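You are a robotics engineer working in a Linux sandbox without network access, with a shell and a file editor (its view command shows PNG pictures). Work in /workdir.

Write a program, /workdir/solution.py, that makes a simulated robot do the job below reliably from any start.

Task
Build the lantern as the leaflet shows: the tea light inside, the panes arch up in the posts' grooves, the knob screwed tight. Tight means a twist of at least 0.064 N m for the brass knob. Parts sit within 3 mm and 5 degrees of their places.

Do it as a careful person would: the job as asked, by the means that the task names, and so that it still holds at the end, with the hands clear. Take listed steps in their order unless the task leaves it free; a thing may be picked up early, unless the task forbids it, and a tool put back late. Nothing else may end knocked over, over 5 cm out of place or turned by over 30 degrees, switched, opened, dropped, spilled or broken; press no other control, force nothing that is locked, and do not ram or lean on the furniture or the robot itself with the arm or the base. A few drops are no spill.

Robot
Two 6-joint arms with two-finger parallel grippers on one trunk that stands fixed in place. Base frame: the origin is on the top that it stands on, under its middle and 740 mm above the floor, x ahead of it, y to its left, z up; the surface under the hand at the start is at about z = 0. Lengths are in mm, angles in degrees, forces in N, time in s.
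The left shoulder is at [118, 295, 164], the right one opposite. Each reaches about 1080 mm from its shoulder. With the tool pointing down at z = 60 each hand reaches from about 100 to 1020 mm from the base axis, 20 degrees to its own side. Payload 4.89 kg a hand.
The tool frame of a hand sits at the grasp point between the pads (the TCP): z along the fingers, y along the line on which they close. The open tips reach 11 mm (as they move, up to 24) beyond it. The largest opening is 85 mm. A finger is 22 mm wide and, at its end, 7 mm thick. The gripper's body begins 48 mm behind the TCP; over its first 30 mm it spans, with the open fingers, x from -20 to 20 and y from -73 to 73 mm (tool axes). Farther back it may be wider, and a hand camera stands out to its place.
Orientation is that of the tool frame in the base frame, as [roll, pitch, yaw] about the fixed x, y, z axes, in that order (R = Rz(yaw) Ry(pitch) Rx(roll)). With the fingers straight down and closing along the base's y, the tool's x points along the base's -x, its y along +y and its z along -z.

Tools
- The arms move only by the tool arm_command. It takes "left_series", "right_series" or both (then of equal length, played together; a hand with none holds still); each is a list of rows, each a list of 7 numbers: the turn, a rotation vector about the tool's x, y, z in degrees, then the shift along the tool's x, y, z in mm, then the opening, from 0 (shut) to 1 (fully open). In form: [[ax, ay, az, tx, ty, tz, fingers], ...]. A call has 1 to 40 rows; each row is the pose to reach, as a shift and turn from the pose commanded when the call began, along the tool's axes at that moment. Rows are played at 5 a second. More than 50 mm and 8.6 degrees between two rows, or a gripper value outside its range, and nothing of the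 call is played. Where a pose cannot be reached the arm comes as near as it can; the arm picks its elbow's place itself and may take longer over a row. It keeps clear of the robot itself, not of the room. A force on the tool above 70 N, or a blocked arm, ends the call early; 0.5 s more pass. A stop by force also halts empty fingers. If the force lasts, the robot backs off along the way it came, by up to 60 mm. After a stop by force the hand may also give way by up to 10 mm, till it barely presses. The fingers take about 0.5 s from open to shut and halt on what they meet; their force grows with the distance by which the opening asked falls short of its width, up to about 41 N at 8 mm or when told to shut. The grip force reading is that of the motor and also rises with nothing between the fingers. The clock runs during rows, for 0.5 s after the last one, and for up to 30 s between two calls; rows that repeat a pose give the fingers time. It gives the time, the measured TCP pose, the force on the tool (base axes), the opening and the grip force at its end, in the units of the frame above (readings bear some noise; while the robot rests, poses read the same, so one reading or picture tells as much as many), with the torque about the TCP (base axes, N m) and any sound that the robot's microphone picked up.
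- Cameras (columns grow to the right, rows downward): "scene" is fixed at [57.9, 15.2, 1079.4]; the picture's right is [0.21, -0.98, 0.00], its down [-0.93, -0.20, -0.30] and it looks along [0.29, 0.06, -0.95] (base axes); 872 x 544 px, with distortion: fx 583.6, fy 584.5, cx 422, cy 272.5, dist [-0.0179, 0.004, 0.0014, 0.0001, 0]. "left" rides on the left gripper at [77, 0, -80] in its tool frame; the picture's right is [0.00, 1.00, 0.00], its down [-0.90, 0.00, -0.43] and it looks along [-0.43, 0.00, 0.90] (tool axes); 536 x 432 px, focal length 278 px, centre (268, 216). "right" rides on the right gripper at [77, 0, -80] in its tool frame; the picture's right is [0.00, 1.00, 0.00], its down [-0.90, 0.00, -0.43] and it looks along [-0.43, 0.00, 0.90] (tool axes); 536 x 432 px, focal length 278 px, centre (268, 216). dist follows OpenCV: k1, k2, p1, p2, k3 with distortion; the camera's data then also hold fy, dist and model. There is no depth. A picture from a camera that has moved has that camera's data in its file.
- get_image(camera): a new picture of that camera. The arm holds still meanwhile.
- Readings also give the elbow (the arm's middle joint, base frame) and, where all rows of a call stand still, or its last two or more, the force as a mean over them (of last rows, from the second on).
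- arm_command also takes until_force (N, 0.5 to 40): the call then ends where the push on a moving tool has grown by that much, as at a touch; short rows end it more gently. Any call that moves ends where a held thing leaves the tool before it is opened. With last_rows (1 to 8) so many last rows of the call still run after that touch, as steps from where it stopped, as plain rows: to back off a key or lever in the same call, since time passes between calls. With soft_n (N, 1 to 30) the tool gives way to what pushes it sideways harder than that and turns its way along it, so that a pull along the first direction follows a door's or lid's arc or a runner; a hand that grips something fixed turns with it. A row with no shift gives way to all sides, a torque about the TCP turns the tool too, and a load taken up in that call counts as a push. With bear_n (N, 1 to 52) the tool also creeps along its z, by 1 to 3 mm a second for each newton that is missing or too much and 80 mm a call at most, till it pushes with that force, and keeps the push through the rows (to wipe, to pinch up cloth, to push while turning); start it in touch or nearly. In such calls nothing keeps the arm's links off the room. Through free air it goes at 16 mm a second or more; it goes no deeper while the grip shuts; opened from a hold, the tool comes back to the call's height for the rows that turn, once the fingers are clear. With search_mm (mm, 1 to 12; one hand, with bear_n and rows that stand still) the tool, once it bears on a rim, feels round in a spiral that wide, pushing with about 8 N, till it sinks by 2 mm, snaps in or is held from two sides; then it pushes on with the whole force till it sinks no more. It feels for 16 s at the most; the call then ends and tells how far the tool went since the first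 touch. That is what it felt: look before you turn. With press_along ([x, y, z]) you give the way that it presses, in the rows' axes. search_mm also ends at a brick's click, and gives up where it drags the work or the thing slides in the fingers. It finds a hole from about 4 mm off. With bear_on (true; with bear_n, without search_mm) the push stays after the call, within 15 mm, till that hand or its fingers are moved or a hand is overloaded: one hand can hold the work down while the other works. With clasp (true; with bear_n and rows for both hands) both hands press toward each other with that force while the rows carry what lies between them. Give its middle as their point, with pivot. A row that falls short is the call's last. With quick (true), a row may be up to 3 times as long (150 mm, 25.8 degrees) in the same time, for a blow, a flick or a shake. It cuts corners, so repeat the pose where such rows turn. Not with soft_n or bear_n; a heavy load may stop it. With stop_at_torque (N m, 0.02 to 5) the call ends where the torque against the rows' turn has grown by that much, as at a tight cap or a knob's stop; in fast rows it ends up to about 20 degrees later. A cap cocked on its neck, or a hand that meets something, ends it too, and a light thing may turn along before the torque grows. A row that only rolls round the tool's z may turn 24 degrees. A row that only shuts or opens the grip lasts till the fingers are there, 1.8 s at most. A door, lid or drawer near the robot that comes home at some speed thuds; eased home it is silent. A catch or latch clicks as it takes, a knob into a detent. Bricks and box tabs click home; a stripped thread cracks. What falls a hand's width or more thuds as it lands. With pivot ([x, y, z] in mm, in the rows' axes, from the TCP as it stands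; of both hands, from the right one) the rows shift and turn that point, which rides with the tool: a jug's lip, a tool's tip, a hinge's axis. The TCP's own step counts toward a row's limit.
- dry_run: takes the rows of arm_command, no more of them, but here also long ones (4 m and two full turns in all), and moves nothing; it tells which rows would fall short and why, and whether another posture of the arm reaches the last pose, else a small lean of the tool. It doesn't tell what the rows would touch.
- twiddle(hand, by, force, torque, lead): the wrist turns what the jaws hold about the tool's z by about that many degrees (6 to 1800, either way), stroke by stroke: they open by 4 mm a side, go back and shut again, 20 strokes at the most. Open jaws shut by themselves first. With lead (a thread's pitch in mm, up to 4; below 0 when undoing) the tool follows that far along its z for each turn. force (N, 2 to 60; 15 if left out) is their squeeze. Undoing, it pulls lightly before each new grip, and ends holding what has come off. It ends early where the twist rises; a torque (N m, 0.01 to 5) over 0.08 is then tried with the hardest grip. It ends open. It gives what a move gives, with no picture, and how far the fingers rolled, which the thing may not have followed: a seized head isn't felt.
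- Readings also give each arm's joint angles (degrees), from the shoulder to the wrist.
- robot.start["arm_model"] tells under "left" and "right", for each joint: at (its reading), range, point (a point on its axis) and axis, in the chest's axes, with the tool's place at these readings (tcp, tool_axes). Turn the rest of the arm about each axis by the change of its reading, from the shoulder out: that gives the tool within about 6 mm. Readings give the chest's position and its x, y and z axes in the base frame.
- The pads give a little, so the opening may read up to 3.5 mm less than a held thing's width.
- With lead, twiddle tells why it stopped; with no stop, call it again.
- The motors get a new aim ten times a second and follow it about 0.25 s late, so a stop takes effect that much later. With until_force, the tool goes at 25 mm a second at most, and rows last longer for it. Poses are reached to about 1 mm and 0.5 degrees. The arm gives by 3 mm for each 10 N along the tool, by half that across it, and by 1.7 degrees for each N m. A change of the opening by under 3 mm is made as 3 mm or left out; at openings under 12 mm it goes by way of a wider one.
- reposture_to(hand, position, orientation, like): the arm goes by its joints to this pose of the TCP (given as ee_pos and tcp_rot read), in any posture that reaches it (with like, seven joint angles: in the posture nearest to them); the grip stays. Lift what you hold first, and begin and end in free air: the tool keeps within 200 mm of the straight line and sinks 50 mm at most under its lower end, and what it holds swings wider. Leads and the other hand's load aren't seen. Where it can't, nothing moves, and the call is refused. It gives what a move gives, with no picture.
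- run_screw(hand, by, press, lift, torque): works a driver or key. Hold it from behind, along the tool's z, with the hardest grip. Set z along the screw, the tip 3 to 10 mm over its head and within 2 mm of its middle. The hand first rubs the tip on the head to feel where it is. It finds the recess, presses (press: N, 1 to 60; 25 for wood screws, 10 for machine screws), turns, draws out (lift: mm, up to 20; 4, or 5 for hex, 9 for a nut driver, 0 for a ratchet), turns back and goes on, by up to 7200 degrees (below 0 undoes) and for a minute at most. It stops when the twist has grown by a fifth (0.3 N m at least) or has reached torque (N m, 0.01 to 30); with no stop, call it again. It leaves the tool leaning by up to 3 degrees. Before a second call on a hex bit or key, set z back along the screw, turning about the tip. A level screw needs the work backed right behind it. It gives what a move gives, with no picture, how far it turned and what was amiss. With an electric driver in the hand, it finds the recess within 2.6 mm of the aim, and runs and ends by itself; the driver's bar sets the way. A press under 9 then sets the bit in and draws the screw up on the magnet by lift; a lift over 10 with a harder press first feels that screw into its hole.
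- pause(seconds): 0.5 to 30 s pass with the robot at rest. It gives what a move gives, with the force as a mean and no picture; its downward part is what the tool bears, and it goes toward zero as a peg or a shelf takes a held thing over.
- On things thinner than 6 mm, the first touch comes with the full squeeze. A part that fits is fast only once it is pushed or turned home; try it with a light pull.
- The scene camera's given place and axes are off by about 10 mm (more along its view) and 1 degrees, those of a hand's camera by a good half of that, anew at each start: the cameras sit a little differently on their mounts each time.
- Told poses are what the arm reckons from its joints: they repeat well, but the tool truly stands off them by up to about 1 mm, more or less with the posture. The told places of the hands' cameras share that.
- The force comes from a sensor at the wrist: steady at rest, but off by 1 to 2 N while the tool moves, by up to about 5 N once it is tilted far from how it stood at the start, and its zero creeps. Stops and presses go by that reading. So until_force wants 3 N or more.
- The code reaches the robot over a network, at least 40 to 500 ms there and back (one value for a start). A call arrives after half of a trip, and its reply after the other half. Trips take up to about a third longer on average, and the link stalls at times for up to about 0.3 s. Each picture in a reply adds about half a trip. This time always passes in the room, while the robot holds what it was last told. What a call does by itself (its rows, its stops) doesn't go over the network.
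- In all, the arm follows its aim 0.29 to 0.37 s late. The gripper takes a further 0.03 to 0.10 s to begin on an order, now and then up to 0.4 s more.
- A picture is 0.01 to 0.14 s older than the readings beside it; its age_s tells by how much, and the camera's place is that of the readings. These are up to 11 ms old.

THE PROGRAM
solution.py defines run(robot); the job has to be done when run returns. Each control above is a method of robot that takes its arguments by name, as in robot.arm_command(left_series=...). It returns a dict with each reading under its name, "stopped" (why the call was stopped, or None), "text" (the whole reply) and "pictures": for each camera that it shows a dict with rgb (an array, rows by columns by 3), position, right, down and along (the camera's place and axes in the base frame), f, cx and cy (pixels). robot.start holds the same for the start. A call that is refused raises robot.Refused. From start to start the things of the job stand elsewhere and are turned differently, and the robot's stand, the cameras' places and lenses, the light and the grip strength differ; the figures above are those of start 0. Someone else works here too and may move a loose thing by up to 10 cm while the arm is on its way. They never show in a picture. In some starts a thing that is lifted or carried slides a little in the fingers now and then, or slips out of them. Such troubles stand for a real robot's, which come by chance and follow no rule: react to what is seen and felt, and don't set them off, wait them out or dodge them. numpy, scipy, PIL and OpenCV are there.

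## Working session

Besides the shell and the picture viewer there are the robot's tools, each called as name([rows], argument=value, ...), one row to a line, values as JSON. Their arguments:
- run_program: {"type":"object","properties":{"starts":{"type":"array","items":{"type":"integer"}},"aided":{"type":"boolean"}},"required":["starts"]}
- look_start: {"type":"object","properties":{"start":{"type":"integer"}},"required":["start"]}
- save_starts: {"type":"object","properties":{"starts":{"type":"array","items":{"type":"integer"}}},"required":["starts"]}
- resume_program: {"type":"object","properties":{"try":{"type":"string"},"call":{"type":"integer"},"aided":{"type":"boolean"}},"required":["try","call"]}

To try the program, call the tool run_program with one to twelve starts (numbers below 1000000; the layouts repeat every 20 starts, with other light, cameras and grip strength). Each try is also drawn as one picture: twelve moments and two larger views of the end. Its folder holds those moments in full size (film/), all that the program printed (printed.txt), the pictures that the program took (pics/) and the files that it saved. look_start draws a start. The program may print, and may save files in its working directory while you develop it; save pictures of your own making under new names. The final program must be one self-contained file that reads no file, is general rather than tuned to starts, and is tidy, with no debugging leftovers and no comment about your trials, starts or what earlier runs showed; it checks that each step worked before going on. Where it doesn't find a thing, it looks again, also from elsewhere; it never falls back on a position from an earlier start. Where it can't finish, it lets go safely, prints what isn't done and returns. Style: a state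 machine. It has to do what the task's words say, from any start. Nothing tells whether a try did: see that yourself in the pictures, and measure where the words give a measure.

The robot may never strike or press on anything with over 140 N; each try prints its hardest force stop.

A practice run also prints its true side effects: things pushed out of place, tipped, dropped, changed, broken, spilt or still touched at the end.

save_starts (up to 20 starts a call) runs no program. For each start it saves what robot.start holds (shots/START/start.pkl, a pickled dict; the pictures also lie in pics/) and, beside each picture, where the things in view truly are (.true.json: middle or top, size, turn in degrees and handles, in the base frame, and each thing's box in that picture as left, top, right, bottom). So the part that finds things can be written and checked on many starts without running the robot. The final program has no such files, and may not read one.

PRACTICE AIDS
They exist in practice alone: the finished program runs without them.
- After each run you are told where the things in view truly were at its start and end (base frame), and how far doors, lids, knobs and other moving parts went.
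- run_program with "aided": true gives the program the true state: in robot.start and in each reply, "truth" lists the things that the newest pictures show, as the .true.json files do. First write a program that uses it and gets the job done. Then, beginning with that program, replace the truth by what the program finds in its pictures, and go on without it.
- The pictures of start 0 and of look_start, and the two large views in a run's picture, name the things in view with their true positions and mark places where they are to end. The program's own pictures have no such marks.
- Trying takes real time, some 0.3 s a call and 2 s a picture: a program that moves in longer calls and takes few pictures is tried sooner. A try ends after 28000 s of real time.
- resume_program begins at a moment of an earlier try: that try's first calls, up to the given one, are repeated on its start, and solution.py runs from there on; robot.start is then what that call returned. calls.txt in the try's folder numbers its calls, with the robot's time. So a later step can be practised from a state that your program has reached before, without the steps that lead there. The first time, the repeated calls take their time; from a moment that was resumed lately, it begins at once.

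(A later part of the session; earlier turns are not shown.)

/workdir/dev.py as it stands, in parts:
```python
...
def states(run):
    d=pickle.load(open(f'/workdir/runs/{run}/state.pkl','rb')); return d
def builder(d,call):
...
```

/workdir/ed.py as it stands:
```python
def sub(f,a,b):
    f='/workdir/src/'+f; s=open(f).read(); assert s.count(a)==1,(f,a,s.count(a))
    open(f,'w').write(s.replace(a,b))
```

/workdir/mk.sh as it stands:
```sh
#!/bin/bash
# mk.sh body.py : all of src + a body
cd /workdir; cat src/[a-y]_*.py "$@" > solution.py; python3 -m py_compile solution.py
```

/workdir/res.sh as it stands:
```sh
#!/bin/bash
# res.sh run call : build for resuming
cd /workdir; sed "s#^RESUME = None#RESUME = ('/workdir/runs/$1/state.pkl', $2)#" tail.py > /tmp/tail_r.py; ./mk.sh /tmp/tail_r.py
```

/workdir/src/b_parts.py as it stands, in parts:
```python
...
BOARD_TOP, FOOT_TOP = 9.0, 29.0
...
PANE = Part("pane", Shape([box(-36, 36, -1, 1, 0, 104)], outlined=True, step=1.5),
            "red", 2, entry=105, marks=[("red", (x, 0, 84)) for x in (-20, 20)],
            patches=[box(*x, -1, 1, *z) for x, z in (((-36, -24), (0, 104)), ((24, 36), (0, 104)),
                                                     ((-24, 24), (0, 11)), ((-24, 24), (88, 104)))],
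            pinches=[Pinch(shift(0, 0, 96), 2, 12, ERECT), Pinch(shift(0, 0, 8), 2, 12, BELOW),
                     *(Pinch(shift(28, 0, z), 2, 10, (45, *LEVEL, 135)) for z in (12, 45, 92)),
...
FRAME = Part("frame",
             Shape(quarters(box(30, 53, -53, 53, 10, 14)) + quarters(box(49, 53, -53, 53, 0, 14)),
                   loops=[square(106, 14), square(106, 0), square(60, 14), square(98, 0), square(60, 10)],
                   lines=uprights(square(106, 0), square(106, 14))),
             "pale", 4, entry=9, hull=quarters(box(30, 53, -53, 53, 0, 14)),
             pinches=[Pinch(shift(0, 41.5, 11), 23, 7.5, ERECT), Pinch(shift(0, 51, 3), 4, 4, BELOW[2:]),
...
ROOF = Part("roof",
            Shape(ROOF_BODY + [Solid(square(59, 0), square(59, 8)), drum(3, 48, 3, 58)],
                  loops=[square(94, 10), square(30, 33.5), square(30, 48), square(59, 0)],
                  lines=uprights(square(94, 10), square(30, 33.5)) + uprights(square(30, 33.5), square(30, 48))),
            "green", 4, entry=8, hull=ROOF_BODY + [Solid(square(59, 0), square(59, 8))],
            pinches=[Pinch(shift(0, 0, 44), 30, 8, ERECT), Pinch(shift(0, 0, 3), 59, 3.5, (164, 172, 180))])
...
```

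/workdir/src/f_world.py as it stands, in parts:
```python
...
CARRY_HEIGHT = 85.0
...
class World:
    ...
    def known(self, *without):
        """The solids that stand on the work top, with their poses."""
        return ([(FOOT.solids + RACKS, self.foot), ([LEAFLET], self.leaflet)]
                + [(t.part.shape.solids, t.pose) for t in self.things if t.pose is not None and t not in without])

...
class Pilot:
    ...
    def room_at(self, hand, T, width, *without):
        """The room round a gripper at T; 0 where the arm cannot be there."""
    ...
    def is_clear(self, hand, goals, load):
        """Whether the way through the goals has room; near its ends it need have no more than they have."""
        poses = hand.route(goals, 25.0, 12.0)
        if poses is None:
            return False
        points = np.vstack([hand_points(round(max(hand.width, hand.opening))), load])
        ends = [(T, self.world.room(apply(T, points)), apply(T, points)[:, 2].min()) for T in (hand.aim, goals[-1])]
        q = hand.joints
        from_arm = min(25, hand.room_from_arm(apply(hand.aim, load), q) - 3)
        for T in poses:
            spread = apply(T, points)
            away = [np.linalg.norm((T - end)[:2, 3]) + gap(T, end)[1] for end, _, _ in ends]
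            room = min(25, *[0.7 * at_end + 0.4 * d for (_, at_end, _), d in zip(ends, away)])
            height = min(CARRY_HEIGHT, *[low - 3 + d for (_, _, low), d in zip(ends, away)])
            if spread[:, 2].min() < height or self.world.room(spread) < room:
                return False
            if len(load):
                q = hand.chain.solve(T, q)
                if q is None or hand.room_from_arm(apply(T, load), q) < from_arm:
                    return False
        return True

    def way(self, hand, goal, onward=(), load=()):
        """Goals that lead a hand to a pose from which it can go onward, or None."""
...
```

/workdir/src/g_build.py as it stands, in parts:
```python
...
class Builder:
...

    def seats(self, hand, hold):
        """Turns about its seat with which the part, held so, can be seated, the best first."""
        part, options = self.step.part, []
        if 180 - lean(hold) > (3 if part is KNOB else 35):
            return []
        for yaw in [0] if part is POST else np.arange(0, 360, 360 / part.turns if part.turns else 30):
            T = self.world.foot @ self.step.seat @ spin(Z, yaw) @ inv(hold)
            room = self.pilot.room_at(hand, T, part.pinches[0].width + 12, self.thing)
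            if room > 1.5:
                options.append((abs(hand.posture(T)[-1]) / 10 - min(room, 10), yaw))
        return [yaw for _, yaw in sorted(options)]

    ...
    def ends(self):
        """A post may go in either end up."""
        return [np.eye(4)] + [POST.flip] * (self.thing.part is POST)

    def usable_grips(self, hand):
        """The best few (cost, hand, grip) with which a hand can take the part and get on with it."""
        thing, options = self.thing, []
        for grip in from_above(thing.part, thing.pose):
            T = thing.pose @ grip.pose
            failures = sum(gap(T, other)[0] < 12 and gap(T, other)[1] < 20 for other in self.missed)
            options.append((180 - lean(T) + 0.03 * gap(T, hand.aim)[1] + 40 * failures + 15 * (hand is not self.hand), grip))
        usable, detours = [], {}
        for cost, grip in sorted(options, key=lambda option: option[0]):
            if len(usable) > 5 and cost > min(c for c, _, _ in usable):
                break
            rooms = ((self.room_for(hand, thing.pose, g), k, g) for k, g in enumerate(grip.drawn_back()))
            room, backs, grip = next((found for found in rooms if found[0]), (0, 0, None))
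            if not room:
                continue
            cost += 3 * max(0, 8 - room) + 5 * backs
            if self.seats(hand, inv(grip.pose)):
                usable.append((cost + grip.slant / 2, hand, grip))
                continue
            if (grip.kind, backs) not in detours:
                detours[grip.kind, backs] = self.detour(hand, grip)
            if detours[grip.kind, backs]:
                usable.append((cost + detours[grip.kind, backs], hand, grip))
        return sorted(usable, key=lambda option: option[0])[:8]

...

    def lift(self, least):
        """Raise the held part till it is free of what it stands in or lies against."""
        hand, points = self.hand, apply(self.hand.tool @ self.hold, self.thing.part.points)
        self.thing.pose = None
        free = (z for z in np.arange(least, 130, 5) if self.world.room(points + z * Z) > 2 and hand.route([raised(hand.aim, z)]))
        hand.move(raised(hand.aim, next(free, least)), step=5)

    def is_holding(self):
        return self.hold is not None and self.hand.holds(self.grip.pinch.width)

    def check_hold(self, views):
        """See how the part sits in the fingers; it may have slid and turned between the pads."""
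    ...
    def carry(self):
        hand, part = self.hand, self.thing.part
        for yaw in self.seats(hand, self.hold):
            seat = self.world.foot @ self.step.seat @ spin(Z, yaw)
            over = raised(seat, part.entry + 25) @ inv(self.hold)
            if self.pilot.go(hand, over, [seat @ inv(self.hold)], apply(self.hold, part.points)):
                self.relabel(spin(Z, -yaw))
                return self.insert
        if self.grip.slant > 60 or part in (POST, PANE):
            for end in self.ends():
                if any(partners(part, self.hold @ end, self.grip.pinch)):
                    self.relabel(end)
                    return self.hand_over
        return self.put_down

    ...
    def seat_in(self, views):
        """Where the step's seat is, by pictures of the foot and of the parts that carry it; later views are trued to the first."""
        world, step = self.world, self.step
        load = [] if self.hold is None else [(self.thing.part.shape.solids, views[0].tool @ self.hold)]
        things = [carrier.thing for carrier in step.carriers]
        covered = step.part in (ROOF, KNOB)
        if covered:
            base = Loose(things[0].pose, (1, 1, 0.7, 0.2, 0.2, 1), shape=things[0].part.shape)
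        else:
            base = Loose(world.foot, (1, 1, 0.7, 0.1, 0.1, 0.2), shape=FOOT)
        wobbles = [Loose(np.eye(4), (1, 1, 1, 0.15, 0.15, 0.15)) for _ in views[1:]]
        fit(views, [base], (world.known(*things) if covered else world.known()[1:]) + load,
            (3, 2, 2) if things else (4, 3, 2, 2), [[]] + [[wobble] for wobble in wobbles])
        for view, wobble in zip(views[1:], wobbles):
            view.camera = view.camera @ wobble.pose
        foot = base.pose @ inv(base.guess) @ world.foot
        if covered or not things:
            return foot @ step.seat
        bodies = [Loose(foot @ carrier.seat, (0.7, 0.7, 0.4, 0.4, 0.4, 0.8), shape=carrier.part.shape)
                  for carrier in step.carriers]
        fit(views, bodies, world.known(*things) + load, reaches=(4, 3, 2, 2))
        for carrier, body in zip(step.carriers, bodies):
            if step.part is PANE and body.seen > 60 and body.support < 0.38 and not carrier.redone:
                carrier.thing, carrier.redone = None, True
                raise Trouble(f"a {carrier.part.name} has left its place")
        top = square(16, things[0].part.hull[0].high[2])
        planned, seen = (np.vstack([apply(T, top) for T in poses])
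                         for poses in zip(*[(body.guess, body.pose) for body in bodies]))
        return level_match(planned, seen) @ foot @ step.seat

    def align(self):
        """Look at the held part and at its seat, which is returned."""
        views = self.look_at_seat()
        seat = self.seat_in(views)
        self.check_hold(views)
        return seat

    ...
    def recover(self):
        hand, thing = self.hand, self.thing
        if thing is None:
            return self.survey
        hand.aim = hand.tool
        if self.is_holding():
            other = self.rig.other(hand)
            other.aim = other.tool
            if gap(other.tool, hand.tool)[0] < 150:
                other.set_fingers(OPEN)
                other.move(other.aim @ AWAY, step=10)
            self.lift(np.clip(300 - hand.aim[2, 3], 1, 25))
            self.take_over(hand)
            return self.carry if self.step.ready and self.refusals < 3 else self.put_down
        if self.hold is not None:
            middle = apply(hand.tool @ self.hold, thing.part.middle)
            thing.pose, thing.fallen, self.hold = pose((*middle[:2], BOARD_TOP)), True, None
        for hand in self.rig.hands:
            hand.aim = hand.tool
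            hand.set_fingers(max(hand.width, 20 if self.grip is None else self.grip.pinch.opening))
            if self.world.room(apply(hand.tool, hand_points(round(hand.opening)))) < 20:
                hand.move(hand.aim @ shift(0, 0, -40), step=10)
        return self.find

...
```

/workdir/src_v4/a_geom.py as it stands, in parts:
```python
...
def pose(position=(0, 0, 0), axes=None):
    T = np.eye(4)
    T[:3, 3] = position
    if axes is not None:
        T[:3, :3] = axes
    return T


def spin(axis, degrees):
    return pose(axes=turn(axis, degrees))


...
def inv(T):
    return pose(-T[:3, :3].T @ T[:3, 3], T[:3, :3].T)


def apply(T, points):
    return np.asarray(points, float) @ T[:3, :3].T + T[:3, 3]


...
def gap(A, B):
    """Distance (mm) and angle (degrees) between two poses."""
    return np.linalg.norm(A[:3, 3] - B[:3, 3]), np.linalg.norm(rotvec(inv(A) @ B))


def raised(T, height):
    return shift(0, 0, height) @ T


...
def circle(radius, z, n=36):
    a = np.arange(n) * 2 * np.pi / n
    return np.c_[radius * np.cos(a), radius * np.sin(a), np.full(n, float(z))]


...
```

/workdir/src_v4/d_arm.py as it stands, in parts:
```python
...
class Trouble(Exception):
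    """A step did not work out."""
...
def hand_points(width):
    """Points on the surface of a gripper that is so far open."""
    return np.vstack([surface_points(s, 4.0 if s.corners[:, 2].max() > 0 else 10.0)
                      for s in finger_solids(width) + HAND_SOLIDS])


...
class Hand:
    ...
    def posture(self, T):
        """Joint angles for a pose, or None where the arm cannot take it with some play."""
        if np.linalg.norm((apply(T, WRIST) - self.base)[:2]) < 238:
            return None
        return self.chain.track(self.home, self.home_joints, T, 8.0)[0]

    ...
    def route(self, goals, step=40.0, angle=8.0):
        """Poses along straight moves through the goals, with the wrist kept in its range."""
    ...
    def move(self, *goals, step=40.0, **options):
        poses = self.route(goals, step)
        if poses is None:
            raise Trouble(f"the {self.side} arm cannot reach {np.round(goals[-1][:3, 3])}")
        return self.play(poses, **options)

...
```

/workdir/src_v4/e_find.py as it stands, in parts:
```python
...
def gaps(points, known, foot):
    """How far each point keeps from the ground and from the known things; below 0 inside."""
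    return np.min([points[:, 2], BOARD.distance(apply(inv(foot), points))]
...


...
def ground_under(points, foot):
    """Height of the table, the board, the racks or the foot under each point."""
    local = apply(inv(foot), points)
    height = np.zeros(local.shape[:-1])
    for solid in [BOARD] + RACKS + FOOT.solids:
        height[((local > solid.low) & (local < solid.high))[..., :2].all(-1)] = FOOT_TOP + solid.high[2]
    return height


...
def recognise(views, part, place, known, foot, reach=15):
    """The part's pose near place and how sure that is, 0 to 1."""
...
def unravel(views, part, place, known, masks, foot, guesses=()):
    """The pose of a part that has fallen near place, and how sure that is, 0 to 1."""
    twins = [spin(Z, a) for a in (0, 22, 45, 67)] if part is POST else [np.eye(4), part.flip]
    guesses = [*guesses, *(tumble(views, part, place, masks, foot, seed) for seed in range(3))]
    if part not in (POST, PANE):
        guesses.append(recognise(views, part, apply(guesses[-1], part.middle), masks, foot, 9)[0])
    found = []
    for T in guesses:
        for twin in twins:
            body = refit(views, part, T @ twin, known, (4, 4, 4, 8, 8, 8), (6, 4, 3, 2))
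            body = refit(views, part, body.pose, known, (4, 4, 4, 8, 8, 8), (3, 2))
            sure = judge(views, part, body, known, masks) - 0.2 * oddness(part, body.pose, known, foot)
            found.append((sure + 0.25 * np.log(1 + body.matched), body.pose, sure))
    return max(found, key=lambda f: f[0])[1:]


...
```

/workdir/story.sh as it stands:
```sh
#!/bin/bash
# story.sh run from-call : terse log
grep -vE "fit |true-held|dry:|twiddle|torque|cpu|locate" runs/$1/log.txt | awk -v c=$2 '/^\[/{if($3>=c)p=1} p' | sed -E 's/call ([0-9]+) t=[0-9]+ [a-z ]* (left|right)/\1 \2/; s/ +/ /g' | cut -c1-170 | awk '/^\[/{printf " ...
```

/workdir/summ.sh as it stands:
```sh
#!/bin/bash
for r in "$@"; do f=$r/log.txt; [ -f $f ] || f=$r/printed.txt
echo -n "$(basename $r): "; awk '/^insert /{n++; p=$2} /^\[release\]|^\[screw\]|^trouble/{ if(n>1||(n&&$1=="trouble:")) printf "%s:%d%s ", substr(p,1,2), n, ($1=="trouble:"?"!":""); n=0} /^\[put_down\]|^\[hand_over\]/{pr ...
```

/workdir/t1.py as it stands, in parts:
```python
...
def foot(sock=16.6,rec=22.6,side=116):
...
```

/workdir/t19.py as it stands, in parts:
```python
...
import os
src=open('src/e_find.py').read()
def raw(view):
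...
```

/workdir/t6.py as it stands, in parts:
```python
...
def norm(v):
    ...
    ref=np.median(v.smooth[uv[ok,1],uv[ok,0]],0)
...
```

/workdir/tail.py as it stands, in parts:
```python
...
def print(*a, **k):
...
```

```bash
cd /workdir && python3 - <<'EOF'
from ed import sub
g='g_build.py'
sub(g,'def seats(self, hand, hold):','def seats(self, hand, hold, pinch):')
sub(g,'room = self.pilot.room_at(hand, T, part.pinches[0].width + 12, self.thing)','room = self.pilot.room_at(hand, T, pinch.width + 12, self.thing)')
sub(g,'if self.seats(hand, inv(grip.pose)):','if self.seats(hand, inv(grip.pose), grip.pinch):')
sub(g,'for yaw in self.seats(hand, self.hold):','for yaw in self.seats(hand, self.hold, self.grip.pinch):')
sub(g,'''        for carrier, body in zip(step.carriers, bodies):
            if step.part is PANE and body.seen > 60 and body.support < 0.38 and not carrier.redone:
                carrier.thing, carrier.redone = None, True
                raise Trouble(f"a {carrier.part.name} has left its place")
''','''        if step.part is PANE:
            self.check_carriers(bodies, 0.38)
''')
sub(g,'''        if covered or not things:
            return foot @ step.seat
''','''        if covered:
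            self.check_carriers([base], 0.5)
        if covered or not things:
            return foot @ step.seat
''')
sub(g,'''    def align(self):''','''    def check_carriers(self, bodies, least):
        """Undo an earlier step, once, if its part no longer shows where it is to carry the held one."""
        for carrier, body in zip(self.step.carriers, bodies):
            if self.hold is not None and body.seen > 60 and body.support < least and not carrier.redone:
                carrier.thing, carrier.redone = None, True
                raise Trouble(f"the {carrier.part.name} has left its place")

    def align(self):''')
sub('f_world.py','''        poses = hand.route(goals, 25.0, 12.0)
''','''        poses = hand.route(goals, 5.0, 3.0)
''')
sub('f_world.py','''        for T in poses:
            spread = apply(T, points)
            away = [np.linalg.norm((T - end)[:2, 3]) + gap(T, end)[1] for end, _, _ in ends]
            room = min(25, *[0.7 * at_end + 0.4 * d for (_, at_end, _), d in zip(ends, away)])
            height = min(CARRY_HEIGHT, *[low - 3 + d for (_, _, low), d in zip(ends, away)])
            if spread[:, 2].min() < height or self.world.room(spread) < room:
                return False
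''','''        spread, room = apply(hand.aim, points), ends[0][1]
        for T in poses:
            if np.linalg.norm(apply(T, points[::10]) - spread[::10], axis=1).max() < room:
                continue
            spread = apply(T, points)
            room = self.world.room(spread)
            away = [np.linalg.norm((T - end)[:2, 3]) + gap(T, end)[1] for end, _, _ in ends]
            needed = min(25, *[0.7 * at_end + 0.4 * d for (_, at_end, _), d in zip(ends, away)])
            height = min(CARRY_HEIGHT, *[low - 3 + d for (_, _, low), d in zip(ends, away)])
            if spread[:, 2].min() < height or room < needed:
                return False
''')
sub('e_find.py',"= FOOT_TOP + solid.high[2]","= foot[2, 3] + solid.high[2]")
EOF
cat t27.py; cat > t39.py <<'EOF'
from dev import *
d=states('023_start3'); b=builder(d,525); print(b.name)
h=b.hand; part=b.thing.part
for yaw in b.seats(h,b.hold,b.grip.pinch)[:1]:
    seat = b.world.foot @ b.step.seat @ spin(Z, yaw)
    over = raised(seat, part.entry + 25) @ inv(b.hold)
    t=time.time(); w=b.pilot.way(h,over,[seat@inv(b.hold)],apply(b.hold,part.points)); print(time.time()-t,h.aim[:3,3],[g[:3,3] for g in w])
EOF
python3 t39.py
```

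```text
# replay every examine offline
from dev import *
for run in sys.argv[1:]:
  d=states(run); calls=sorted(d['saved']); done=0
  for call,nxt in zip(calls,calls[1:]):
    if d['saved'][call][0]!='examine': continue
    b=builder(d,call); n0,n1=d['saved'][call][2],d['saved'][nxt][2]
    if n1-n0<3: continue
    done+=1
    if done>5: break
    views=b.views+[b.view_of(n) for n in range(n0,n0+3)]; th=b.thing; part=th.part; w=b.world
    known,masks,seat=w.known(th),w.alike(th),w.foot@b.step.seat
    pl=sightings(views[0],part,known,masks,w.foot); place=min(pl,key=lambda p:np.linalg.norm((p-apply(th.pose,part.middle))[:2]))
    t=time.time(); g=[seat]; o=[]
    for k in (2,3,4):
        T,sure=unravel(views[:k],part,place,known,masks,w.foot,g); place=apply(T,part.middle); g=[T]
        c=apply(T,part.shape.corners[:,2].max()/2*Z)
        tr_=min([t for v in views for t in v.truth if part.name in t['name']],key=lambda t:np.linalg.norm(t['centre']-c))
        o.append('sure %.2f odd %.1f err %.1f lean %.0f/%d'%(sure,oddness(part,T,known,w.foot),np.linalg.norm(tr_['centre']-c),lean(T),tr_['tilt']))
    print(run,call,part.name,' | '.join(o),'t %.0f'%(time.time()-t),flush=True)
carry
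0.17575860023498535 [ 319.05 -197.2   185.48] [array([ 319.05, -197.2 ,  185.48]), array([ 319.05, -197.2 ,  259.65]), array([384.78, -94.53, 259.65]), array([384.78, -94.53, 224.65])]
```

```bash
cd /workdir && python3 - <<'EOF'
from ed import sub
g='g_build.py'
a=open('/workdir/src/'+g).read()
i=a.index("    def lift(self, least):"); j=a.index("    def is_holding(self):")
sub(g,a[i:j],'''    def lift(self, least):
        """Raise the held part out of what it stands in, and ease it away from what it lay against."""
        hand, world = self.hand, self.world
        self.thing.pose, points = None, apply(hand.tool @ self.hold, self.thing.part.points)
        depth = next((z for z in range(0, 120, 5) if gaps(points + z * Z, world.known(), world.foot).min() > -2.5), 0)
        rise = max(least, depth + 10) * Z
        points = np.vstack([points, apply(hand.tool, hand_points(round(hand.width)))]) + rise
        aside = max([0 * Z, *circle(12, 0, 8)], key=lambda move: world.room(points + move, enough=6))
        hand.move(pose(rise) @ hand.aim, pose(rise + aside) @ hand.aim, step=5)

''')
sub(g,"self.lift(np.clip(300 - hand.aim[2, 3], 1, 25))","self.lift(min(25, 300 - hand.aim[2, 3]))")
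sub('e_find.py','''        guesses.append(recognise(views, part, apply(guesses[-1], part.middle), masks, foot, 9)[0])
''','''        guesses.append(recognise(views, part, apply(guesses[-1], part.middle), masks, foot, 9)[0])
    if part in (FRAME, ROOF) and place[2] > 100:
        guesses.append(recognise(views, part, place, masks, raised(foot, 105 + 5 * (part is ROOF)), 30)[0])
''')
EOF
python3 t27.py 023_start5
```

```text
023_start5 307 pane sure 0.96 odd 0.0 err 0.8 lean 72/72 | sure 0.96 odd 0.0 err 0.9 lean 72/72 | sure 0.95 odd 0.0 err 0.7 lean 71/72 t 13
023_start5 455 frame sure 0.97 odd 0.0 err 0.8 lean 0/0 | sure 0.96 odd 0.0 err 0.6 lean 0/0 | sure 0.95 odd 0.0 err 0.4 lean 0/0 t 17
023_start5 508 roof sure 0.87 odd 0.0 err 0.7 lean 0/0 | sure 0.89 odd 0.0 err 0.8 lean 0/0 | sure 0.90 odd 0.0 err 0.7 lean 0/0 t 23
023_start5 534 roof sure 0.47 odd 0.0 err 38.0 lean 1/0 | sure 0.87 odd 0.0 err 1.3 lean 0/0 | sure 0.88 odd 0.0 err 1.1 lean 0/0 t 20
023_start5 552 roof sure 0.92 odd 0.0 err 1.1 lean 0/0 | sure 0.91 odd 0.0 err 1.0 lean 0/0 | sure 0.91 odd 0.0 err 0.8 lean 0/0 t 21
```

```bash
cd /workdir && cat > t39.py <<'EOF'
from dev import *
import os
# the lift after every saved grasp: which rise and aside would be chosen, and is there a way on
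for r in sorted(glob.glob('runs/023_*'))[:int(sys.argv[1])]:
    run=os.path.basename(r); d=states(run); s=''
    for c,(nm,_,n) in sorted(d['saved'].items()):
        if nm!='grasp': continue
        b=builder(d,c); h=b.hand; part=b.thing.part
        T=b.thing.pose@b.grip.pose; b.hold=inv(b.grip.pose); h.aim=T
        q=h.posture(T); 
        b.rig.read[h.side+'_ee_pos']=(inv(h.bias)@T)[:3,3]; b.rig.read[h.side+'_tcp_rot']=Rotation.from_matrix((inv(h.bias)@T)[:3,:3]).as_euler('xyz',degrees=True); b.rig.read[h.side+'_grip_width']=b.grip.pinch.width
        got=[]; h.move=lambda *g,**k: got.extend(g)
        b.lift(25); mv=(got[-1]-T)[:3,3]
        if mv[2]!=25 and part.name!='pane' or mv[2]>30 or mv[:2].any(): s+=' %d %s %s'%(c,part.name,mv.round())
    print(run,s)
EOF
python3 t39.py 8; ./res.sh 023_start3 525
```

```text
023_start0  125 tea light [ 0.  0. 25.] 245 post [ 0.  0. 25.] 307 pane [ 0.  0. 30.] 453 frame [-8. -8. 75.] 529 knob [ 0.  0. 25.]
023_start1  174 post [ 0.  0. 25.] 295 pane [ 0.  0. 30.] 389 pane [ 0.  0. 30.] 571 knob [ 0.  0. 25.]
023_start16  298 post [ 0.  0. 25.] 324 pane [ 0.  0. 30.]
023_start18  244 post [ 0.  0. 25.] 270 pane [ 0.  0. 30.] 381 pane [-8. -8. 25.] 549 post [12.  0. 25.] 676 post [ 0. 12. 25.]
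023_start3  131 tea light [ 0.  0. 25.] 348 pane [-12.   0.  25.] 467 frame [-8.  8. 25.] 521 roof [-8. -8. 25.] 759 roof [ 0.  0. 25.]
023_start4  105 candle holder [ 0.  0. 25.] 187 post [ 0.  0. 25.] 337 pane [ 0.  0. 30.] 529 knob [ 8.  8. 25.]
023_start5  102 candle holder [ 0.  0. 25.] 175 post [ 0.  0. 25.] 202 post [ 0.  0. 25.] 238 post [ 0.  0. 25.] 292 pane [ 0.  0. 30.]
023_start6  121 candle holder [ 0.  0. 25.] 150 tea light [ 0.  0. 25.] 210 post [ 0.  0. 25.] 310 post [ 0.  0. 25.] 343 post [ 0.  0. 25.] 423 pane [  0. -12.  25.] 468 pane [ 0.  0. 30.]
```

resume_program(try="runs/023_start3", call=525, aided=true)

```text
start 3: the program ran to its end; ended at 1339 s after 165 calls; force stops 0; side effects: none; picture: runs/024_start3/film.png
truly, at the start (base frame, mm): brass candle holder middle [274.0, -49.0, 19.0], turned -144.0 degrees; battery tea light middle [207.0, 153.0, 27.0], turned -142.0 degrees; grooved post middle [375.0, 155.0, 69.0], turned -90.0 degrees; grooved post middle [445.0, 155.0, 69.0], turned 0.0 degrees; grooved post middle [375.0, 85.0, 69.0], turned 0.0 degrees; grooved post middle [445.0, 85.0, 69.0], turned -180.0 degrees; stamped acetate pane middle [448.0, -260.0, 61.0], turned -90.0 degrees; stamped acetate pane middle [378.0, -260.0, 61.0], turned -90.0 degrees; stamped acetate pane middle [448.0, -370.0, 61.0], turned -90.0 degrees; stamped acetate pane middle [378.0, -370.0, 61.0], turned -90.0 degrees; square lantern frame middle [281.0, -244.0, 16.0], turned -174.0 degrees; lantern roof middle [292.0, -372.0, 38.0], turned -90.0 degrees; brass knob middle [264.0, 46.0, 22.0], turned -77.0 degrees; lantern leaflet middle [644.0, -96.0, 133.0], turned -91.0 degrees; lantern foot middle [385.0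, -95.0, 19.0], turned -90.0 degrees; lantern board middle [375.0, -95.0, 14.0], turned -90.0 degrees
truly, at the end (base frame, mm): brass candle holder middle [386.0, -95.0, 32.0], turned -144.0 degrees; battery tea light middle [386.0, -95.0, 52.0], turned -143.0 degrees; grooved post middle [425.0, -135.0, 74.0], turned -91.0 degrees; grooved post middle [345.0, -55.0, 74.0], turned 89.0 degrees; grooved post middle [345.0, -135.0, 74.0], turned 180.0 degrees; grooved post middle [425.0, -55.0, 74.0], turned 0.0 degrees; stamped acetate pane middle [345.0, -95.0, 81.0], turned 90.0 degrees; stamped acetate pane middle [386.0, -55.0, 81.0], turned -1.0 degrees; stamped acetate pane middle [385.0, -135.0, 81.0], turned 179.0 degrees; square lantern frame middle [385.0, -94.0, 132.0], turned -91.0 degrees; lantern roof middle [385.0, -94.0, 161.0], turned -2.0 degrees; brass knob middle [385.0, -94.0, 193.0], turned -2.0 degrees
2 troubles; ['the lantern is built']
```

```bash
cd /workdir; ./story.sh 024_start3 0 30 | cut -c1-220; grep -A9 "^DROP frame" runs/023_start0/log.txt | cut -c1-150; for s in 0 1 4 6 16; do grep -E "^trouble" runs/023_start$s/log.txt | grep -v forced | cut -c1-120; done; ./summ.sh runs/023_* | grep start
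```

```text
[carry] 525 right [insert] 527 right trouble: the frame has left its place
[recover] 531 right [put_down] 534 right  at [ 175.48 -193.68 28.8 ] lean 0.1 yaw -0.1 [([176.0, -194.0, 29.0], 0, 90.0)]
[find] 541 right  at [ 175.48 -193.68 28.8 ] lean 0.1 yaw -0.1 [([176.0, -194.0, 29.0], 0, 90.0)]
[choose] 541 right [find] 541 right  at [384.78 -94.53 132. ] lean 0.0 yaw -0.1 [([386.0, -86.0, 136.0], 6, -90.0)]
[search] 541 right  at [435.91 -16.14 14.24] lean 0.0 yaw 0.0 [([386.0, -86.0, 136.0], 6, -90.0)]
[examine] 544 right  at [387.73 -85.94 140.29] lean 10.8 yaw -179.5 [([386.0, -86.0, 136.0], 6, -90.0)]
[search] 555 right  at [ 473.85 -136.45 14.41] lean 0.0 yaw 0.0 [([386.0, -86.0, 136.0], 6, -90.0)]
[examine] 558 right  at [385.55 -86. 135.73] lean 5.9 yaw 0.3 [([386.0, -86.0, 136.0], 6, -90.0)]
[approach] 568 right [grasp] 570 right [carry] 574 right [insert] 576 right insert frame [0 0] above 0.13 [-0.1 -0.1 -0.3]
[release] 585 right  at [385.28 -94.15 131.87] lean 0.1 yaw 0.1 [([386.0, -94.0, 132.0], 0, -90.0)]
[verify] 587 right seated frame [-0.45 0.17 0.33 -0.17 -0.08 -0.2 ] 0.95 639 0.6 0.2
[choose] 589 right [find] 589 right  at [ 176.37 -193.79 28.59] lean 0.1 yaw -0.0 [([176.0, -194.0, 29.0], 0, 90.0)]
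[approach] 597 right [grasp] 599 right [carry] 603 right [insert] 605 right insert roof [0 0] above 0.22 [ 0.7 -0.3 -0.5]
[release] 614 right  at [385.43 -94.19 160.74] lean 0.2 yaw -0.0 [([386.0, -95.0, 161.0], 0, 0.0)]
[verify] 616 right seated roof [ 0.56 -0.22 -0.45 0.26 -0.11 -0.21] 0.86 543 0.6 0.3
[choose] 618 right [find] 618 right  at [263.84 46.53 21.72] lean 0.0 yaw 0.6 [([264.0, 46.0, 22.0], 0, -77.0)]
[approach] 626 left [grasp] 628 left  STOP arm_command stopped in row 6 (left hand): the held thing left the tool; the commanded pose is now the measured one [262.9 46.7 61.88] []
trouble: stopped in row 6 (left hand): the held thing left the tool; the commanded pose is now the measured one
[recover] 632 left [find] 635 left  at [262.87 46.65 22. ] lean 0.0 yaw 0.0 [([264.0, 46.0, 22.0], 0, -74.0)]
[search] 635 left  at [263.08 46.06 19.82] lean 0.0 yaw 0.0 [([264.0, 46.0, 22.0], 0, -74.0)]
[examine] 638 left  at [263.23 46.4 22.42] lean 1.1 yaw -98.1 [([264.0, 46.0, 22.0], 0, -74.0)]
[approach] 649 left [grasp] 651 left [carry] 655 left [insert] 657 left insert knob [0 0] above 6.47 [ 0.2 -1.1 0.1]
[screw] 666 left [verify] 687 left seated knob [ 0.59 0.01 -0.49 0.2 -0.18 0. ] 0.95 85 0.5 0.3
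[choose] 688 left [finish] 688 left the lantern is built
DROP frame 15 of 18 at [374.6   26.86 201.39]
trouble: forced drop
[recover] call 429 t=669 frame right
[find] call 431 t=671 frame right
   at [374.7   27.11  16.  ] lean 0.0 yaw 0.0 [([346.0, 13.0, 105.0], 71, -32.0)]
[search] call 431 t=671 frame right
   at [333.51  20.72 102.84] lean 0.0 yaw 0.0 [([346.0, 13.0, 105.0], 71, -32.0)]
[examine] call 436 t=677 frame left
   cpu 5.0
   at [343.9   16.37 127.07] lean 124.9 yaw -35.7 [([346.0, 13.0, 105.0], 71, -32.0)]
trouble: the knob is not where it was
trouble: stopped in row 6 (right hand): the held thing left the tool; the commanded pose is now the measured one
trouble: the post does not go in
trouble: stopped in row 7 (left hand): the held thing left the tool; the commanded pose is now the measured one
023_start0: po:4 po:4 pa:2 hand(frame) put_(knob) 
023_start1: po:2 po:3 po:3 hand(pane) put_(knob) 
023_start16: put_(tea) po:4 po:3 hand(pane) put_(knob) 
023_start18: po:2 pa:12! pa:12! put_(pane) po:19! hand(post) 
023_start3: hand(pane) put_(pane) hand(pane) ro:19! ro:19! ro:19! put_(roof) ro:19! ro:19! ro:19! put_(roof) 
023_start4: put_(knob) 
023_start5: hand(tea) po:4 hand(pane) 
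023_start6: po:3 po:19! po:3 hand(pane) 
```

```bash
cd /workdir; ls; cat mk.sh; wc -l src/*; grep -n "print(" src/*.py
```

```text
__pycache__
body.py
body2.py
crop.py
dev.py
drop.sh
drops.sh
ed.py
lib0.py
mk.sh
pics
res.sh
runs
shots
show.py
solution.py
src
src_v1
src_v2
src_v3
src_v4
start0
story.sh
summ.sh
t1.py
t10.py
t11.py
t12.py
t13.py
t14.py
t15.py
t16.py
t17.py
t18.py
t19.py
t2.py
t20.py
t21.py
t22.py
t23.py
t24.py
t25.py
t26.py
t27.py
t28.py
t29.py
t3.py
t30.py
t31.py
t32.py
t33.py
t34.py
t35.py
t36.py
t37.py
t38.py
t39.py
t4.py
t5.py
t6.py
t7.py
t8.py
t9.py
tail.py
v
#!/bin/bash
# mk.sh body.py : all of src + a body
cd /workdir; cat src/[a-y]_*.py "$@" > solution.py; python3 -m py_compile solution.py
   215 src/a_geom.py
   139 src/b_parts.py
   246 src/c_fit.py
   258 src/d_arm.py
   290 src/e_find.py
   181 src/f_world.py
   106 src/f_zgrip.py
   719 src/g_build.py
  2154 total
src/g_build.py:35:                print("trouble:", trouble)
src/g_build.py:603:                print("insert", part.name, np.array(offset), "above", round(above, 2), hand.force)
src/g_build.py:669:        print("seated", part.name, body.x, round(body.support, 2), body.seen, round(distance, 1), round(angle, 1))
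src/g_build.py:715:        print("not done: " + ", ".join(left) if left else "the lantern is built")
```

```bash
cd /workdir; cat src/a_geom.py src/b_parts.py
```

```text
import contextlib
import functools
import itertools

import cv2
import numpy as np
from scipy import ndimage
from scipy.spatial import ConvexHull, cKDTree
from scipy.spatial.transform import Rotation

# ------------------------------------------------------------------ geometry

X, Y, Z = np.eye(3)


def unit(v):
    v = np.asarray(v, float)
    return v / max(np.linalg.norm(v), 1e-12)


def turn(axis, degrees):
    return Rotation.from_rotvec(unit(axis) * np.radians(degrees)).as_matrix()


def pose(position=(0, 0, 0), axes=None):
    T = np.eye(4)
    T[:3, 3] = position
    if axes is not None:
        T[:3, :3] = axes
    return T


def spin(axis, degrees):
    return pose(axes=turn(axis, degrees))


def shift(x, y, z):
    return pose((x, y, z))


def inv(T):
    return pose(-T[:3, :3].T @ T[:3, 3], T[:3, :3].T)


def apply(T, points):
    return np.asarray(points, float) @ T[:3, :3].T + T[:3, 3]


def rotvec(R):
    return Rotation.from_matrix(R[:3, :3]).as_rotvec(degrees=True)


def twist(x):
    """Pose from a shift (mm) and a rotation vector (degrees)."""
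    return pose(x[:3], Rotation.from_rotvec(x[3:], degrees=True).as_matrix())


def untwist(T):
    return np.r_[T[:3, 3], rotvec(T)]


def wrap(angle, period=360.0):
    return (angle + period / 2) % period - period / 2


def swing(a, b):
    """The smallest rotation that takes direction a to direction b."""
    a, b = unit(a), unit(b)
    axis = np.cross(a, b)
    if np.linalg.norm(axis) < 1e-9:
        return np.eye(3) if a @ b > 0 else turn(np.cross(a, (0.3, 0.5, 0.8)), 180)
    return turn(axis, np.degrees(np.arctan2(np.linalg.norm(axis), a @ b)))


def lean(T):
    """Angle between a pose's z axis and the vertical."""
    return np.degrees(np.arccos(np.clip(T[2, 2], -1, 1)))


def heading(T):
    """Turn of a pose about the vertical, once its lean is taken out."""
    R = swing(T[:3, 2], Z) @ T[:3, :3]
    return np.degrees(np.arctan2(R[1, 0], R[0, 0]))


def upright(position, yaw=0.0):
    return pose(position, turn(Z, yaw))


def gap(A, B):
    """Distance (mm) and angle (degrees) between two poses."""
    return np.linalg.norm(A[:3, 3] - B[:3, 3]), np.linalg.norm(rotvec(inv(A) @ B))


def raised(T, height):
    return shift(0, 0, height) @ T


def level_match(points, seen):
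    """The level shift and turn that take points nearest to where they are seen."""
    a, b = points - points.mean(0), seen - seen.mean(0)
    yaw = np.degrees(np.arctan2(np.cross(a, b)[:, 2].sum(), (a * b)[:, :2].sum()))
    return upright((*seen.mean(0)[:2], 0), yaw) @ shift(*-points.mean(0)[:2], 0)


def square(side, z, at=(0, 0)):
    h = side / 2
    return np.array([(at[0] + a * h, at[1] + b * h, z) for a, b in ((1, 1), (-1, 1), (-1, -1), (1, -1))])


def circle(radius, z, n=36):
    a = np.arange(n) * 2 * np.pi / n
    return np.c_[radius * np.cos(a), radius * np.sin(a), np.full(n, float(z))]


class Solid:
    """A convex body, given by its corners."""

    def __init__(self, *corners):
        self.corners = np.vstack(corners).astype(float)
        self.planes = np.unique(np.round(ConvexHull(self.corners).equations, 5), axis=0)
        self.low, self.high = self.corners.min(0), self.corners.max(0)
        self.middle = (self.low + self.high) / 2

    def distance(self, points):
        """A lower bound of the points' distance; below 0 inside."""
        return (points @ self.planes[:, :3].T + self.planes[:, 3]).max(1)

    def blocks(self, eye, points, grow):
        """Which of the sight lines from eye to points pass through the body."""
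        start = self.planes[:, :3] @ eye + self.planes[:, 3] - grow
        rate = (points - eye) @ self.planes[:, :3].T
        rate[np.abs(rate) < 1e-9] = 1e-9
        t = -start / rate
        enter = np.where(rate < 0, t, 0).max(1).clip(0)
        leave = np.where(rate > 0, t, 1).min(1).clip(None, 1)
        return enter < leave


def box(x0, x1, y0, y1, z0, z1):
    return Solid(list(itertools.product((x0, x1), (y0, y1), (z0, z1))))


def drum(r0, z0, r1, z1):
    return Solid(circle(r0, z0, 20), circle(r1, z1, 20))


def quarters(solid):
    return [Solid(apply(spin(Z, 90 * k), solid.corners)) for k in range(4)]


def surface_points(solid, spacing):
    """Points spread over a solid's surface, its corners among them."""
    points = []
    for triangle in solid.corners[ConvexHull(solid.corners).simplices]:
        n = int(np.ceil(np.linalg.norm(triangle - np.roll(triangle, 1, 0), axis=1).max() / spacing))
        points += [np.array([i, j, n - i - j]) @ triangle / n for i in range(n + 1) for j in range(n + 1 - i)]
    points = np.array(points)
    _, first = np.unique(np.round((points - solid.middle) / (0.8 * spacing)), axis=0, return_index=True)
    return np.vstack([solid.corners, points[first]])


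class Shape:
    """A part's solids, and the edges by which it is found in pictures.

    loops and lines are straight edges, rings are (radius, z), cones are
    (r0, z0, r1, z1) whose outlines depend on the view. An outlined shape is
    one box, of which only the outline counts."""

    def __init__(self, solids, loops=(), lines=(), rings=(), cones=(), outlined=False, step=2.5):
        self.solids, self.cones, self.outlined, self.step = solids, cones, outlined, step
        lines = list(lines) + [(p[i - 1], p[i]) for p in loops for i in range(len(p))]
        self.fixed = [self._line(a, b) for a, b in lines]
        for radius, z in rings:
            points = circle(radius, z, max(12, int(2 * np.pi * radius / step)))
            self.fixed.append((points, np.cross(Z, points) / radius))
        self.corners = np.vstack([s.corners for s in solids])

    def _line(self, a, b):
        a, b = np.asarray(a, float), np.asarray(b, float)
        n = max(1, int(np.linalg.norm(b - a) / self.step))
        return a + np.outer((np.arange(n) + 0.5) / n, b - a), np.tile(unit(b - a), (n, 1))

    def edges(self, eye):
        """Points on the edges, their directions and the numbers of their edges."""
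        runs = []
        for r0, z0, r1, z1 in self.cones:
            reach = (r0 + (r1 - r0) * (eye[2] - z0) / (z1 - z0)) / max(np.hypot(*eye[:2]), 1e-6)
            for side in (-1, 1) if abs(reach) < 1 else ():
                a = np.arctan2(eye[1], eye[0]) + side * np.arccos(reach)
                out = np.array([np.cos(a), np.sin(a), 0])
                runs.append(self._line(r0 * out + z0 * Z, r1 * out + z1 * Z))
        if self.outlined:
            ends = np.array([self.corners.min(0), self.corners.max(0)])
            facing = np.array([eye < ends[0], eye > ends[1]])
            for axis, i, j in itertools.product(range(3), range(2), range(2)):
                u, v = (axis + 1) % 3, (axis + 2) % 3
                if facing[i, u] != facing[j, v]:
                    line = ends.copy()
                    line[:, u], line[:, v] = ends[i, u], ends[j, v]
                    runs.append(self._line(*line))
        runs += self.fixed
        return (np.vstack([r[0] for r in runs]), np.vstack([r[1] for r in runs]),
                np.concatenate([np.full(len(r[0]), i) for i, r in enumerate(runs)]))


def hidden(things, eye, points, grow):
    """Which points are hidden from eye by things, a list of (solids, pose)."""
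    out = np.zeros(len(points), bool)
    for solids, T in things:
        local_eye, local = apply(inv(T), eye), apply(inv(T), points)
        for solid in solids:
            out |= solid.blocks(local_eye, local, grow)
    return out

# ------------------------------------------------------------------ the kit
# Each part's frame lies in the middle of its underside, z up; the foot's lies
# in the middle of its top, with x away from the robot and y toward the posts.

BOARD_TOP, FOOT_TOP = 9.0, 29.0
CORNERS = [(40, 40), (-40, 40), (-40, -40), (40, -40)]
GROOVE = [(8, 1.5), (3.5, 1.5), (3.5, -1.5), (8, -1.5)]
POST_OUTLINE = [(8, -8)] + GROOVE[::-1] + [(8, 8)] + [(y, x) for x, y in GROOVE] + [(-8, 8), (-8, -8)]
POST_STANDS = [(60, 180), (60, 250), (-10, 180), (-10, 250)]
PANE_STANDS = [(-5, -165), (65, -165), (-5, -275), (65, -275)]


def ring_wall(outer, inner, z0, z1):
    a, b = circle(outer, 0, 12), circle(inner / np.cos(np.pi / 12), 0, 12)
    return [Solid(*[np.array([a[i - 1], a[i], b[i - 1], b[i]]) + z * Z for z in (z0, z1)]) for i in range(12)]


def uprights(low, high):
    return list(zip(low, high))


FOOT = Shape([box(-58, 58, -58, 58, -20, 0)],
             loops=[square(116, 0), square(116, -20)] + [square(16.4, 0, c) for c in CORNERS], rings=[(22.4, 0)])
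BOARD = box(-150, 130, -330, 330, -29, -20)
RACKS = [box(-30, 80, 160, 270, -20, -8)] + [box(x - 12, x + 12, y - 44, y + 44, -20, -2) for x, y in PANE_STANDS]
LEAFLET = Solid([(x, y, z) for y in (-210, 210) for x, z in ((0, 0), (193, 265), (193, 0))])
LEAFLET_AHEAD = 155.0


class Pinch:
    """A place where a part can be held.

    frame   in the part, with y along the line on which the fingers close and z toward the hand
    depth   how far the finger tips reach past it
    tilts   by which the hand may lean about that y, either way
    flush   whether the tips have to stand on the ground"""

    def __init__(self, frame, width, depth, tilts, flush=False):
        self.frame, self.width, self.depth, self.tilts, self.flush = frame, width, depth, tilts, flush
        self.opening = min(width + 18, 80)


class Part:
    """A kind of part: how it looks, where it is held and how it goes in.

    turns     in how many turns about its axis it is alike (0: round)
    entry     how far above its seat it first meets what takes it
    pinches   where it can be held; by the first it is seated
    hull      solids that stand for it in outlines and in collision checks
    patches   solids that show its colour
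    marks     further (colour, point) pairs that tell one end from the other"""

    def __init__(self, name, shape, colour, turns, entry, pinches, hull=None, patches=None, marks=(), rolls=False):
        self.name, self.shape, self.colour, self.turns = name, shape, colour, turns
        self.entry, self.pinches, self.marks, self.rolls = entry, pinches, marks, rolls
        self.hull = hull or shape.solids
        self.size = np.linalg.norm(np.ptp(shape.corners, axis=0))
        self.points = np.vstack([surface_points(s, self.size / 25) for s in self.hull])
        self.middle = np.array([0, 0, self.hull[0].middle[2]])
        self.radius = np.hypot(*self.points[:, :2].T).max()
        self.envelope = Solid(*[s.corners for s in self.hull])
        self.area = ConvexHull(self.envelope.corners).area / 4
        self.flip = pose(2 * self.middle) @ spin(X, 180)
        probes = np.vstack([s.middle + 0.9 * (surface_points(s, self.size / 25) - s.middle) for s in patches or self.hull])
        self.probes = np.random.default_rng(0).permutation(probes)[:80]


ERECT, LEVEL, BELOW = (0, 8, 16, 24, 32), (55, 70, 80, 90, 100, 110, 125), (135, 148, 164, 180)

HOLDER = Part("candle holder",
              Shape([drum(21.9, 0, 21.9, 2.5)] + ring_wall(21.9, 19.7, 0, 20), step=2.0,
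                    rings=[(21.9, 20), (21.9, 0), (19.6, 20), (19.6, 2.5)], cones=[(21.9, 0, 21.9, 20)]),
              "brass", 0, entry=7, hull=[drum(22, 0, 22, 20)], rolls=True,
              pinches=[Pinch(shift(0, 0, 17), 44, 7.5, ERECT), Pinch(shift(0, 0, 10), 44, 8, (45, *LEVEL)),
                       Pinch(shift(0, 0, 3), 44, 6, BELOW)])
LIGHT = Part("tea light",
             Shape([drum(18.8, 0, 18.8, 36), drum(5, 36, 3, 54)], step=2.0,
                   rings=[(18.8, 36), (18.8, 0)], cones=[(18.8, 0, 18.8, 36)]),
             "pale", 0, entry=17.5, hull=[drum(19, 0, 19, 36)], rolls=True,
             marks=[("wood", (0, 0, 43)), ("wood", (0, 0, 46))],
             pinches=[Pinch(shift(0, 0, 29), 38, 8, (*ERECT, 45, 55)), Pinch(shift(0, 0, 18), 38, 8, LEVEL[1:]),
                      Pinch(shift(0, 0, 7), 38, 8, BELOW)])
POST = Part("post",
            Shape([box(-8, 8, -8, 8, 0, 120)], step=1.5, lines=uprights(square(16, 0), square(16, 120)),
                  loops=[[(x, y, 120) for x, y in POST_OUTLINE], square(16, 0)]),
            "pale", 4, entry=15,
            pinches=[Pinch(shift(0, 0, 108), 16, 14, ERECT), Pinch(shift(0, 0, 12), 16, 14, BELOW),
                     *(Pinch(shift(0, 0, z), 16, 6, (45, *LEVEL)) for z in (40, 60, 80, 20, 100))])
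PANE = Part("pane", Shape([box(-36, 36, -1, 1, 0, 104)], outlined=True, step=1.5),
            "red", 2, entry=105, marks=[("red", (x, 0, 84)) for x in (-20, 20)],
            patches=[box(*x, -1, 1, *z) for x, z in (((-36, -24), (0, 104)), ((24, 36), (0, 104)),
                                                     ((-24, 24), (0, 11)), ((-24, 24), (88, 104)))],
            pinches=[Pinch(shift(0, 0, 96), 2, 12, ERECT), Pinch(shift(0, 0, 8), 2, 12, BELOW),
                     *(Pinch(shift(28, 0, z), 2, 10, (45, *LEVEL, 135)) for z in (12, 45, 92)),
                     *(Pinch(upright((0, 0, z), 90), 72, 1, (80, 90, 100), flush=True) for z in (50, 25)),
                     *(Pinch(upright((0, 0, z), 90), 72, 5, (25, 45, 65, 115, 135, 155)) for z in (80, 52, 24))])
FRAME = Part("frame",
             Shape(quarters(box(30, 53, -53, 53, 10, 14)) + quarters(box(49, 53, -53, 53, 0, 14)),
                   loops=[square(106, 14), square(106, 0), square(60, 14), square(98, 0), square(60, 10)],
                   lines=uprights(square(106, 0), square(106, 14))),
             "pale", 4, entry=9, hull=quarters(box(30, 53, -53, 53, 0, 14)),
             pinches=[Pinch(shift(0, 41.5, 11), 23, 7.5, ERECT), Pinch(shift(0, 51, 3), 4, 4, BELOW[2:]),
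                      Pinch(shift(0, 48, 7) @ spin(X, -90), 14, 8, ERECT)])
ROOF_BODY = [Solid(square(94, 8), square(94, 10), square(30, 33.5)), Solid(square(30, 33.5), square(30, 48))]
ROOF = Part("roof",
            Shape(ROOF_BODY + [Solid(square(59, 0), square(59, 8)), drum(3, 48, 3, 58)],
                  loops=[square(94, 10), square(30, 33.5), square(30, 48), square(59, 0)],
                  lines=uprights(square(94, 10), square(30, 33.5)) + uprights(square(30, 33.5), square(30, 48))),
            "green", 4, entry=8, hull=ROOF_BODY + [Solid(square(59, 0), square(59, 8))],
            pinches=[Pinch(shift(0, 0, 44), 30, 8, ERECT), Pinch(shift(0, 0, 3), 59, 3.5, (164, 172, 180))])
KNOB = Part("knob",
            Shape([Solid(circle(11.75, 0, 20), circle(11.75, 16, 20), [26 * Z])], step=1.2,
                  rings=[(11.75, 16), (11.75, 0)], cones=[(11.75, 0, 11.75, 16), (11.75, 16, 0, 26)]),
            "brass", 0, entry=10, rolls=True,
            pinches=[Pinch(shift(0, 0, 12), 23.5, 8, ERECT[:4]), Pinch(shift(0, 0, 10), 23.5, 6, LEVEL + BELOW[:3])])


class Step:
    """A step of the leaflet: a part, its seat in the foot's frame and the earlier steps that carry it."""

    def __init__(self, part, seat, carriers=()):
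        self.part, self.seat, self.carriers = part, seat, carriers
        self.thing = None                 # the part that is in the seat, once the step is done
        self.redone = False               # whether that part was missed later on

    @property
    def ready(self):
        return all(carrier.thing for carrier in self.carriers)


def leaflet_steps():
    holder = Step(HOLDER, shift(0, 0, -7))
    light = Step(LIGHT, shift(0, 0, -4.5), [holder])
    posts = [Step(POST, upright((x, y, -15), 180 + 90 * k)) for k, (x, y) in enumerate(CORNERS)]
    panes = [Step(PANE, spin(Z, 90 * k) @ shift(0, 40, 0), [posts[k], posts[(k + 1) % 4]]) for k in range(4)]
    frame = Step(FRAME, shift(0, 0, 96), posts)
    roof = Step(ROOF, shift(0, 0, 103), [frame])
    knob = Step(KNOB, shift(0, 0, 151), [roof])
    return [holder, light, *posts, *panes, frame, roof, knob]
```

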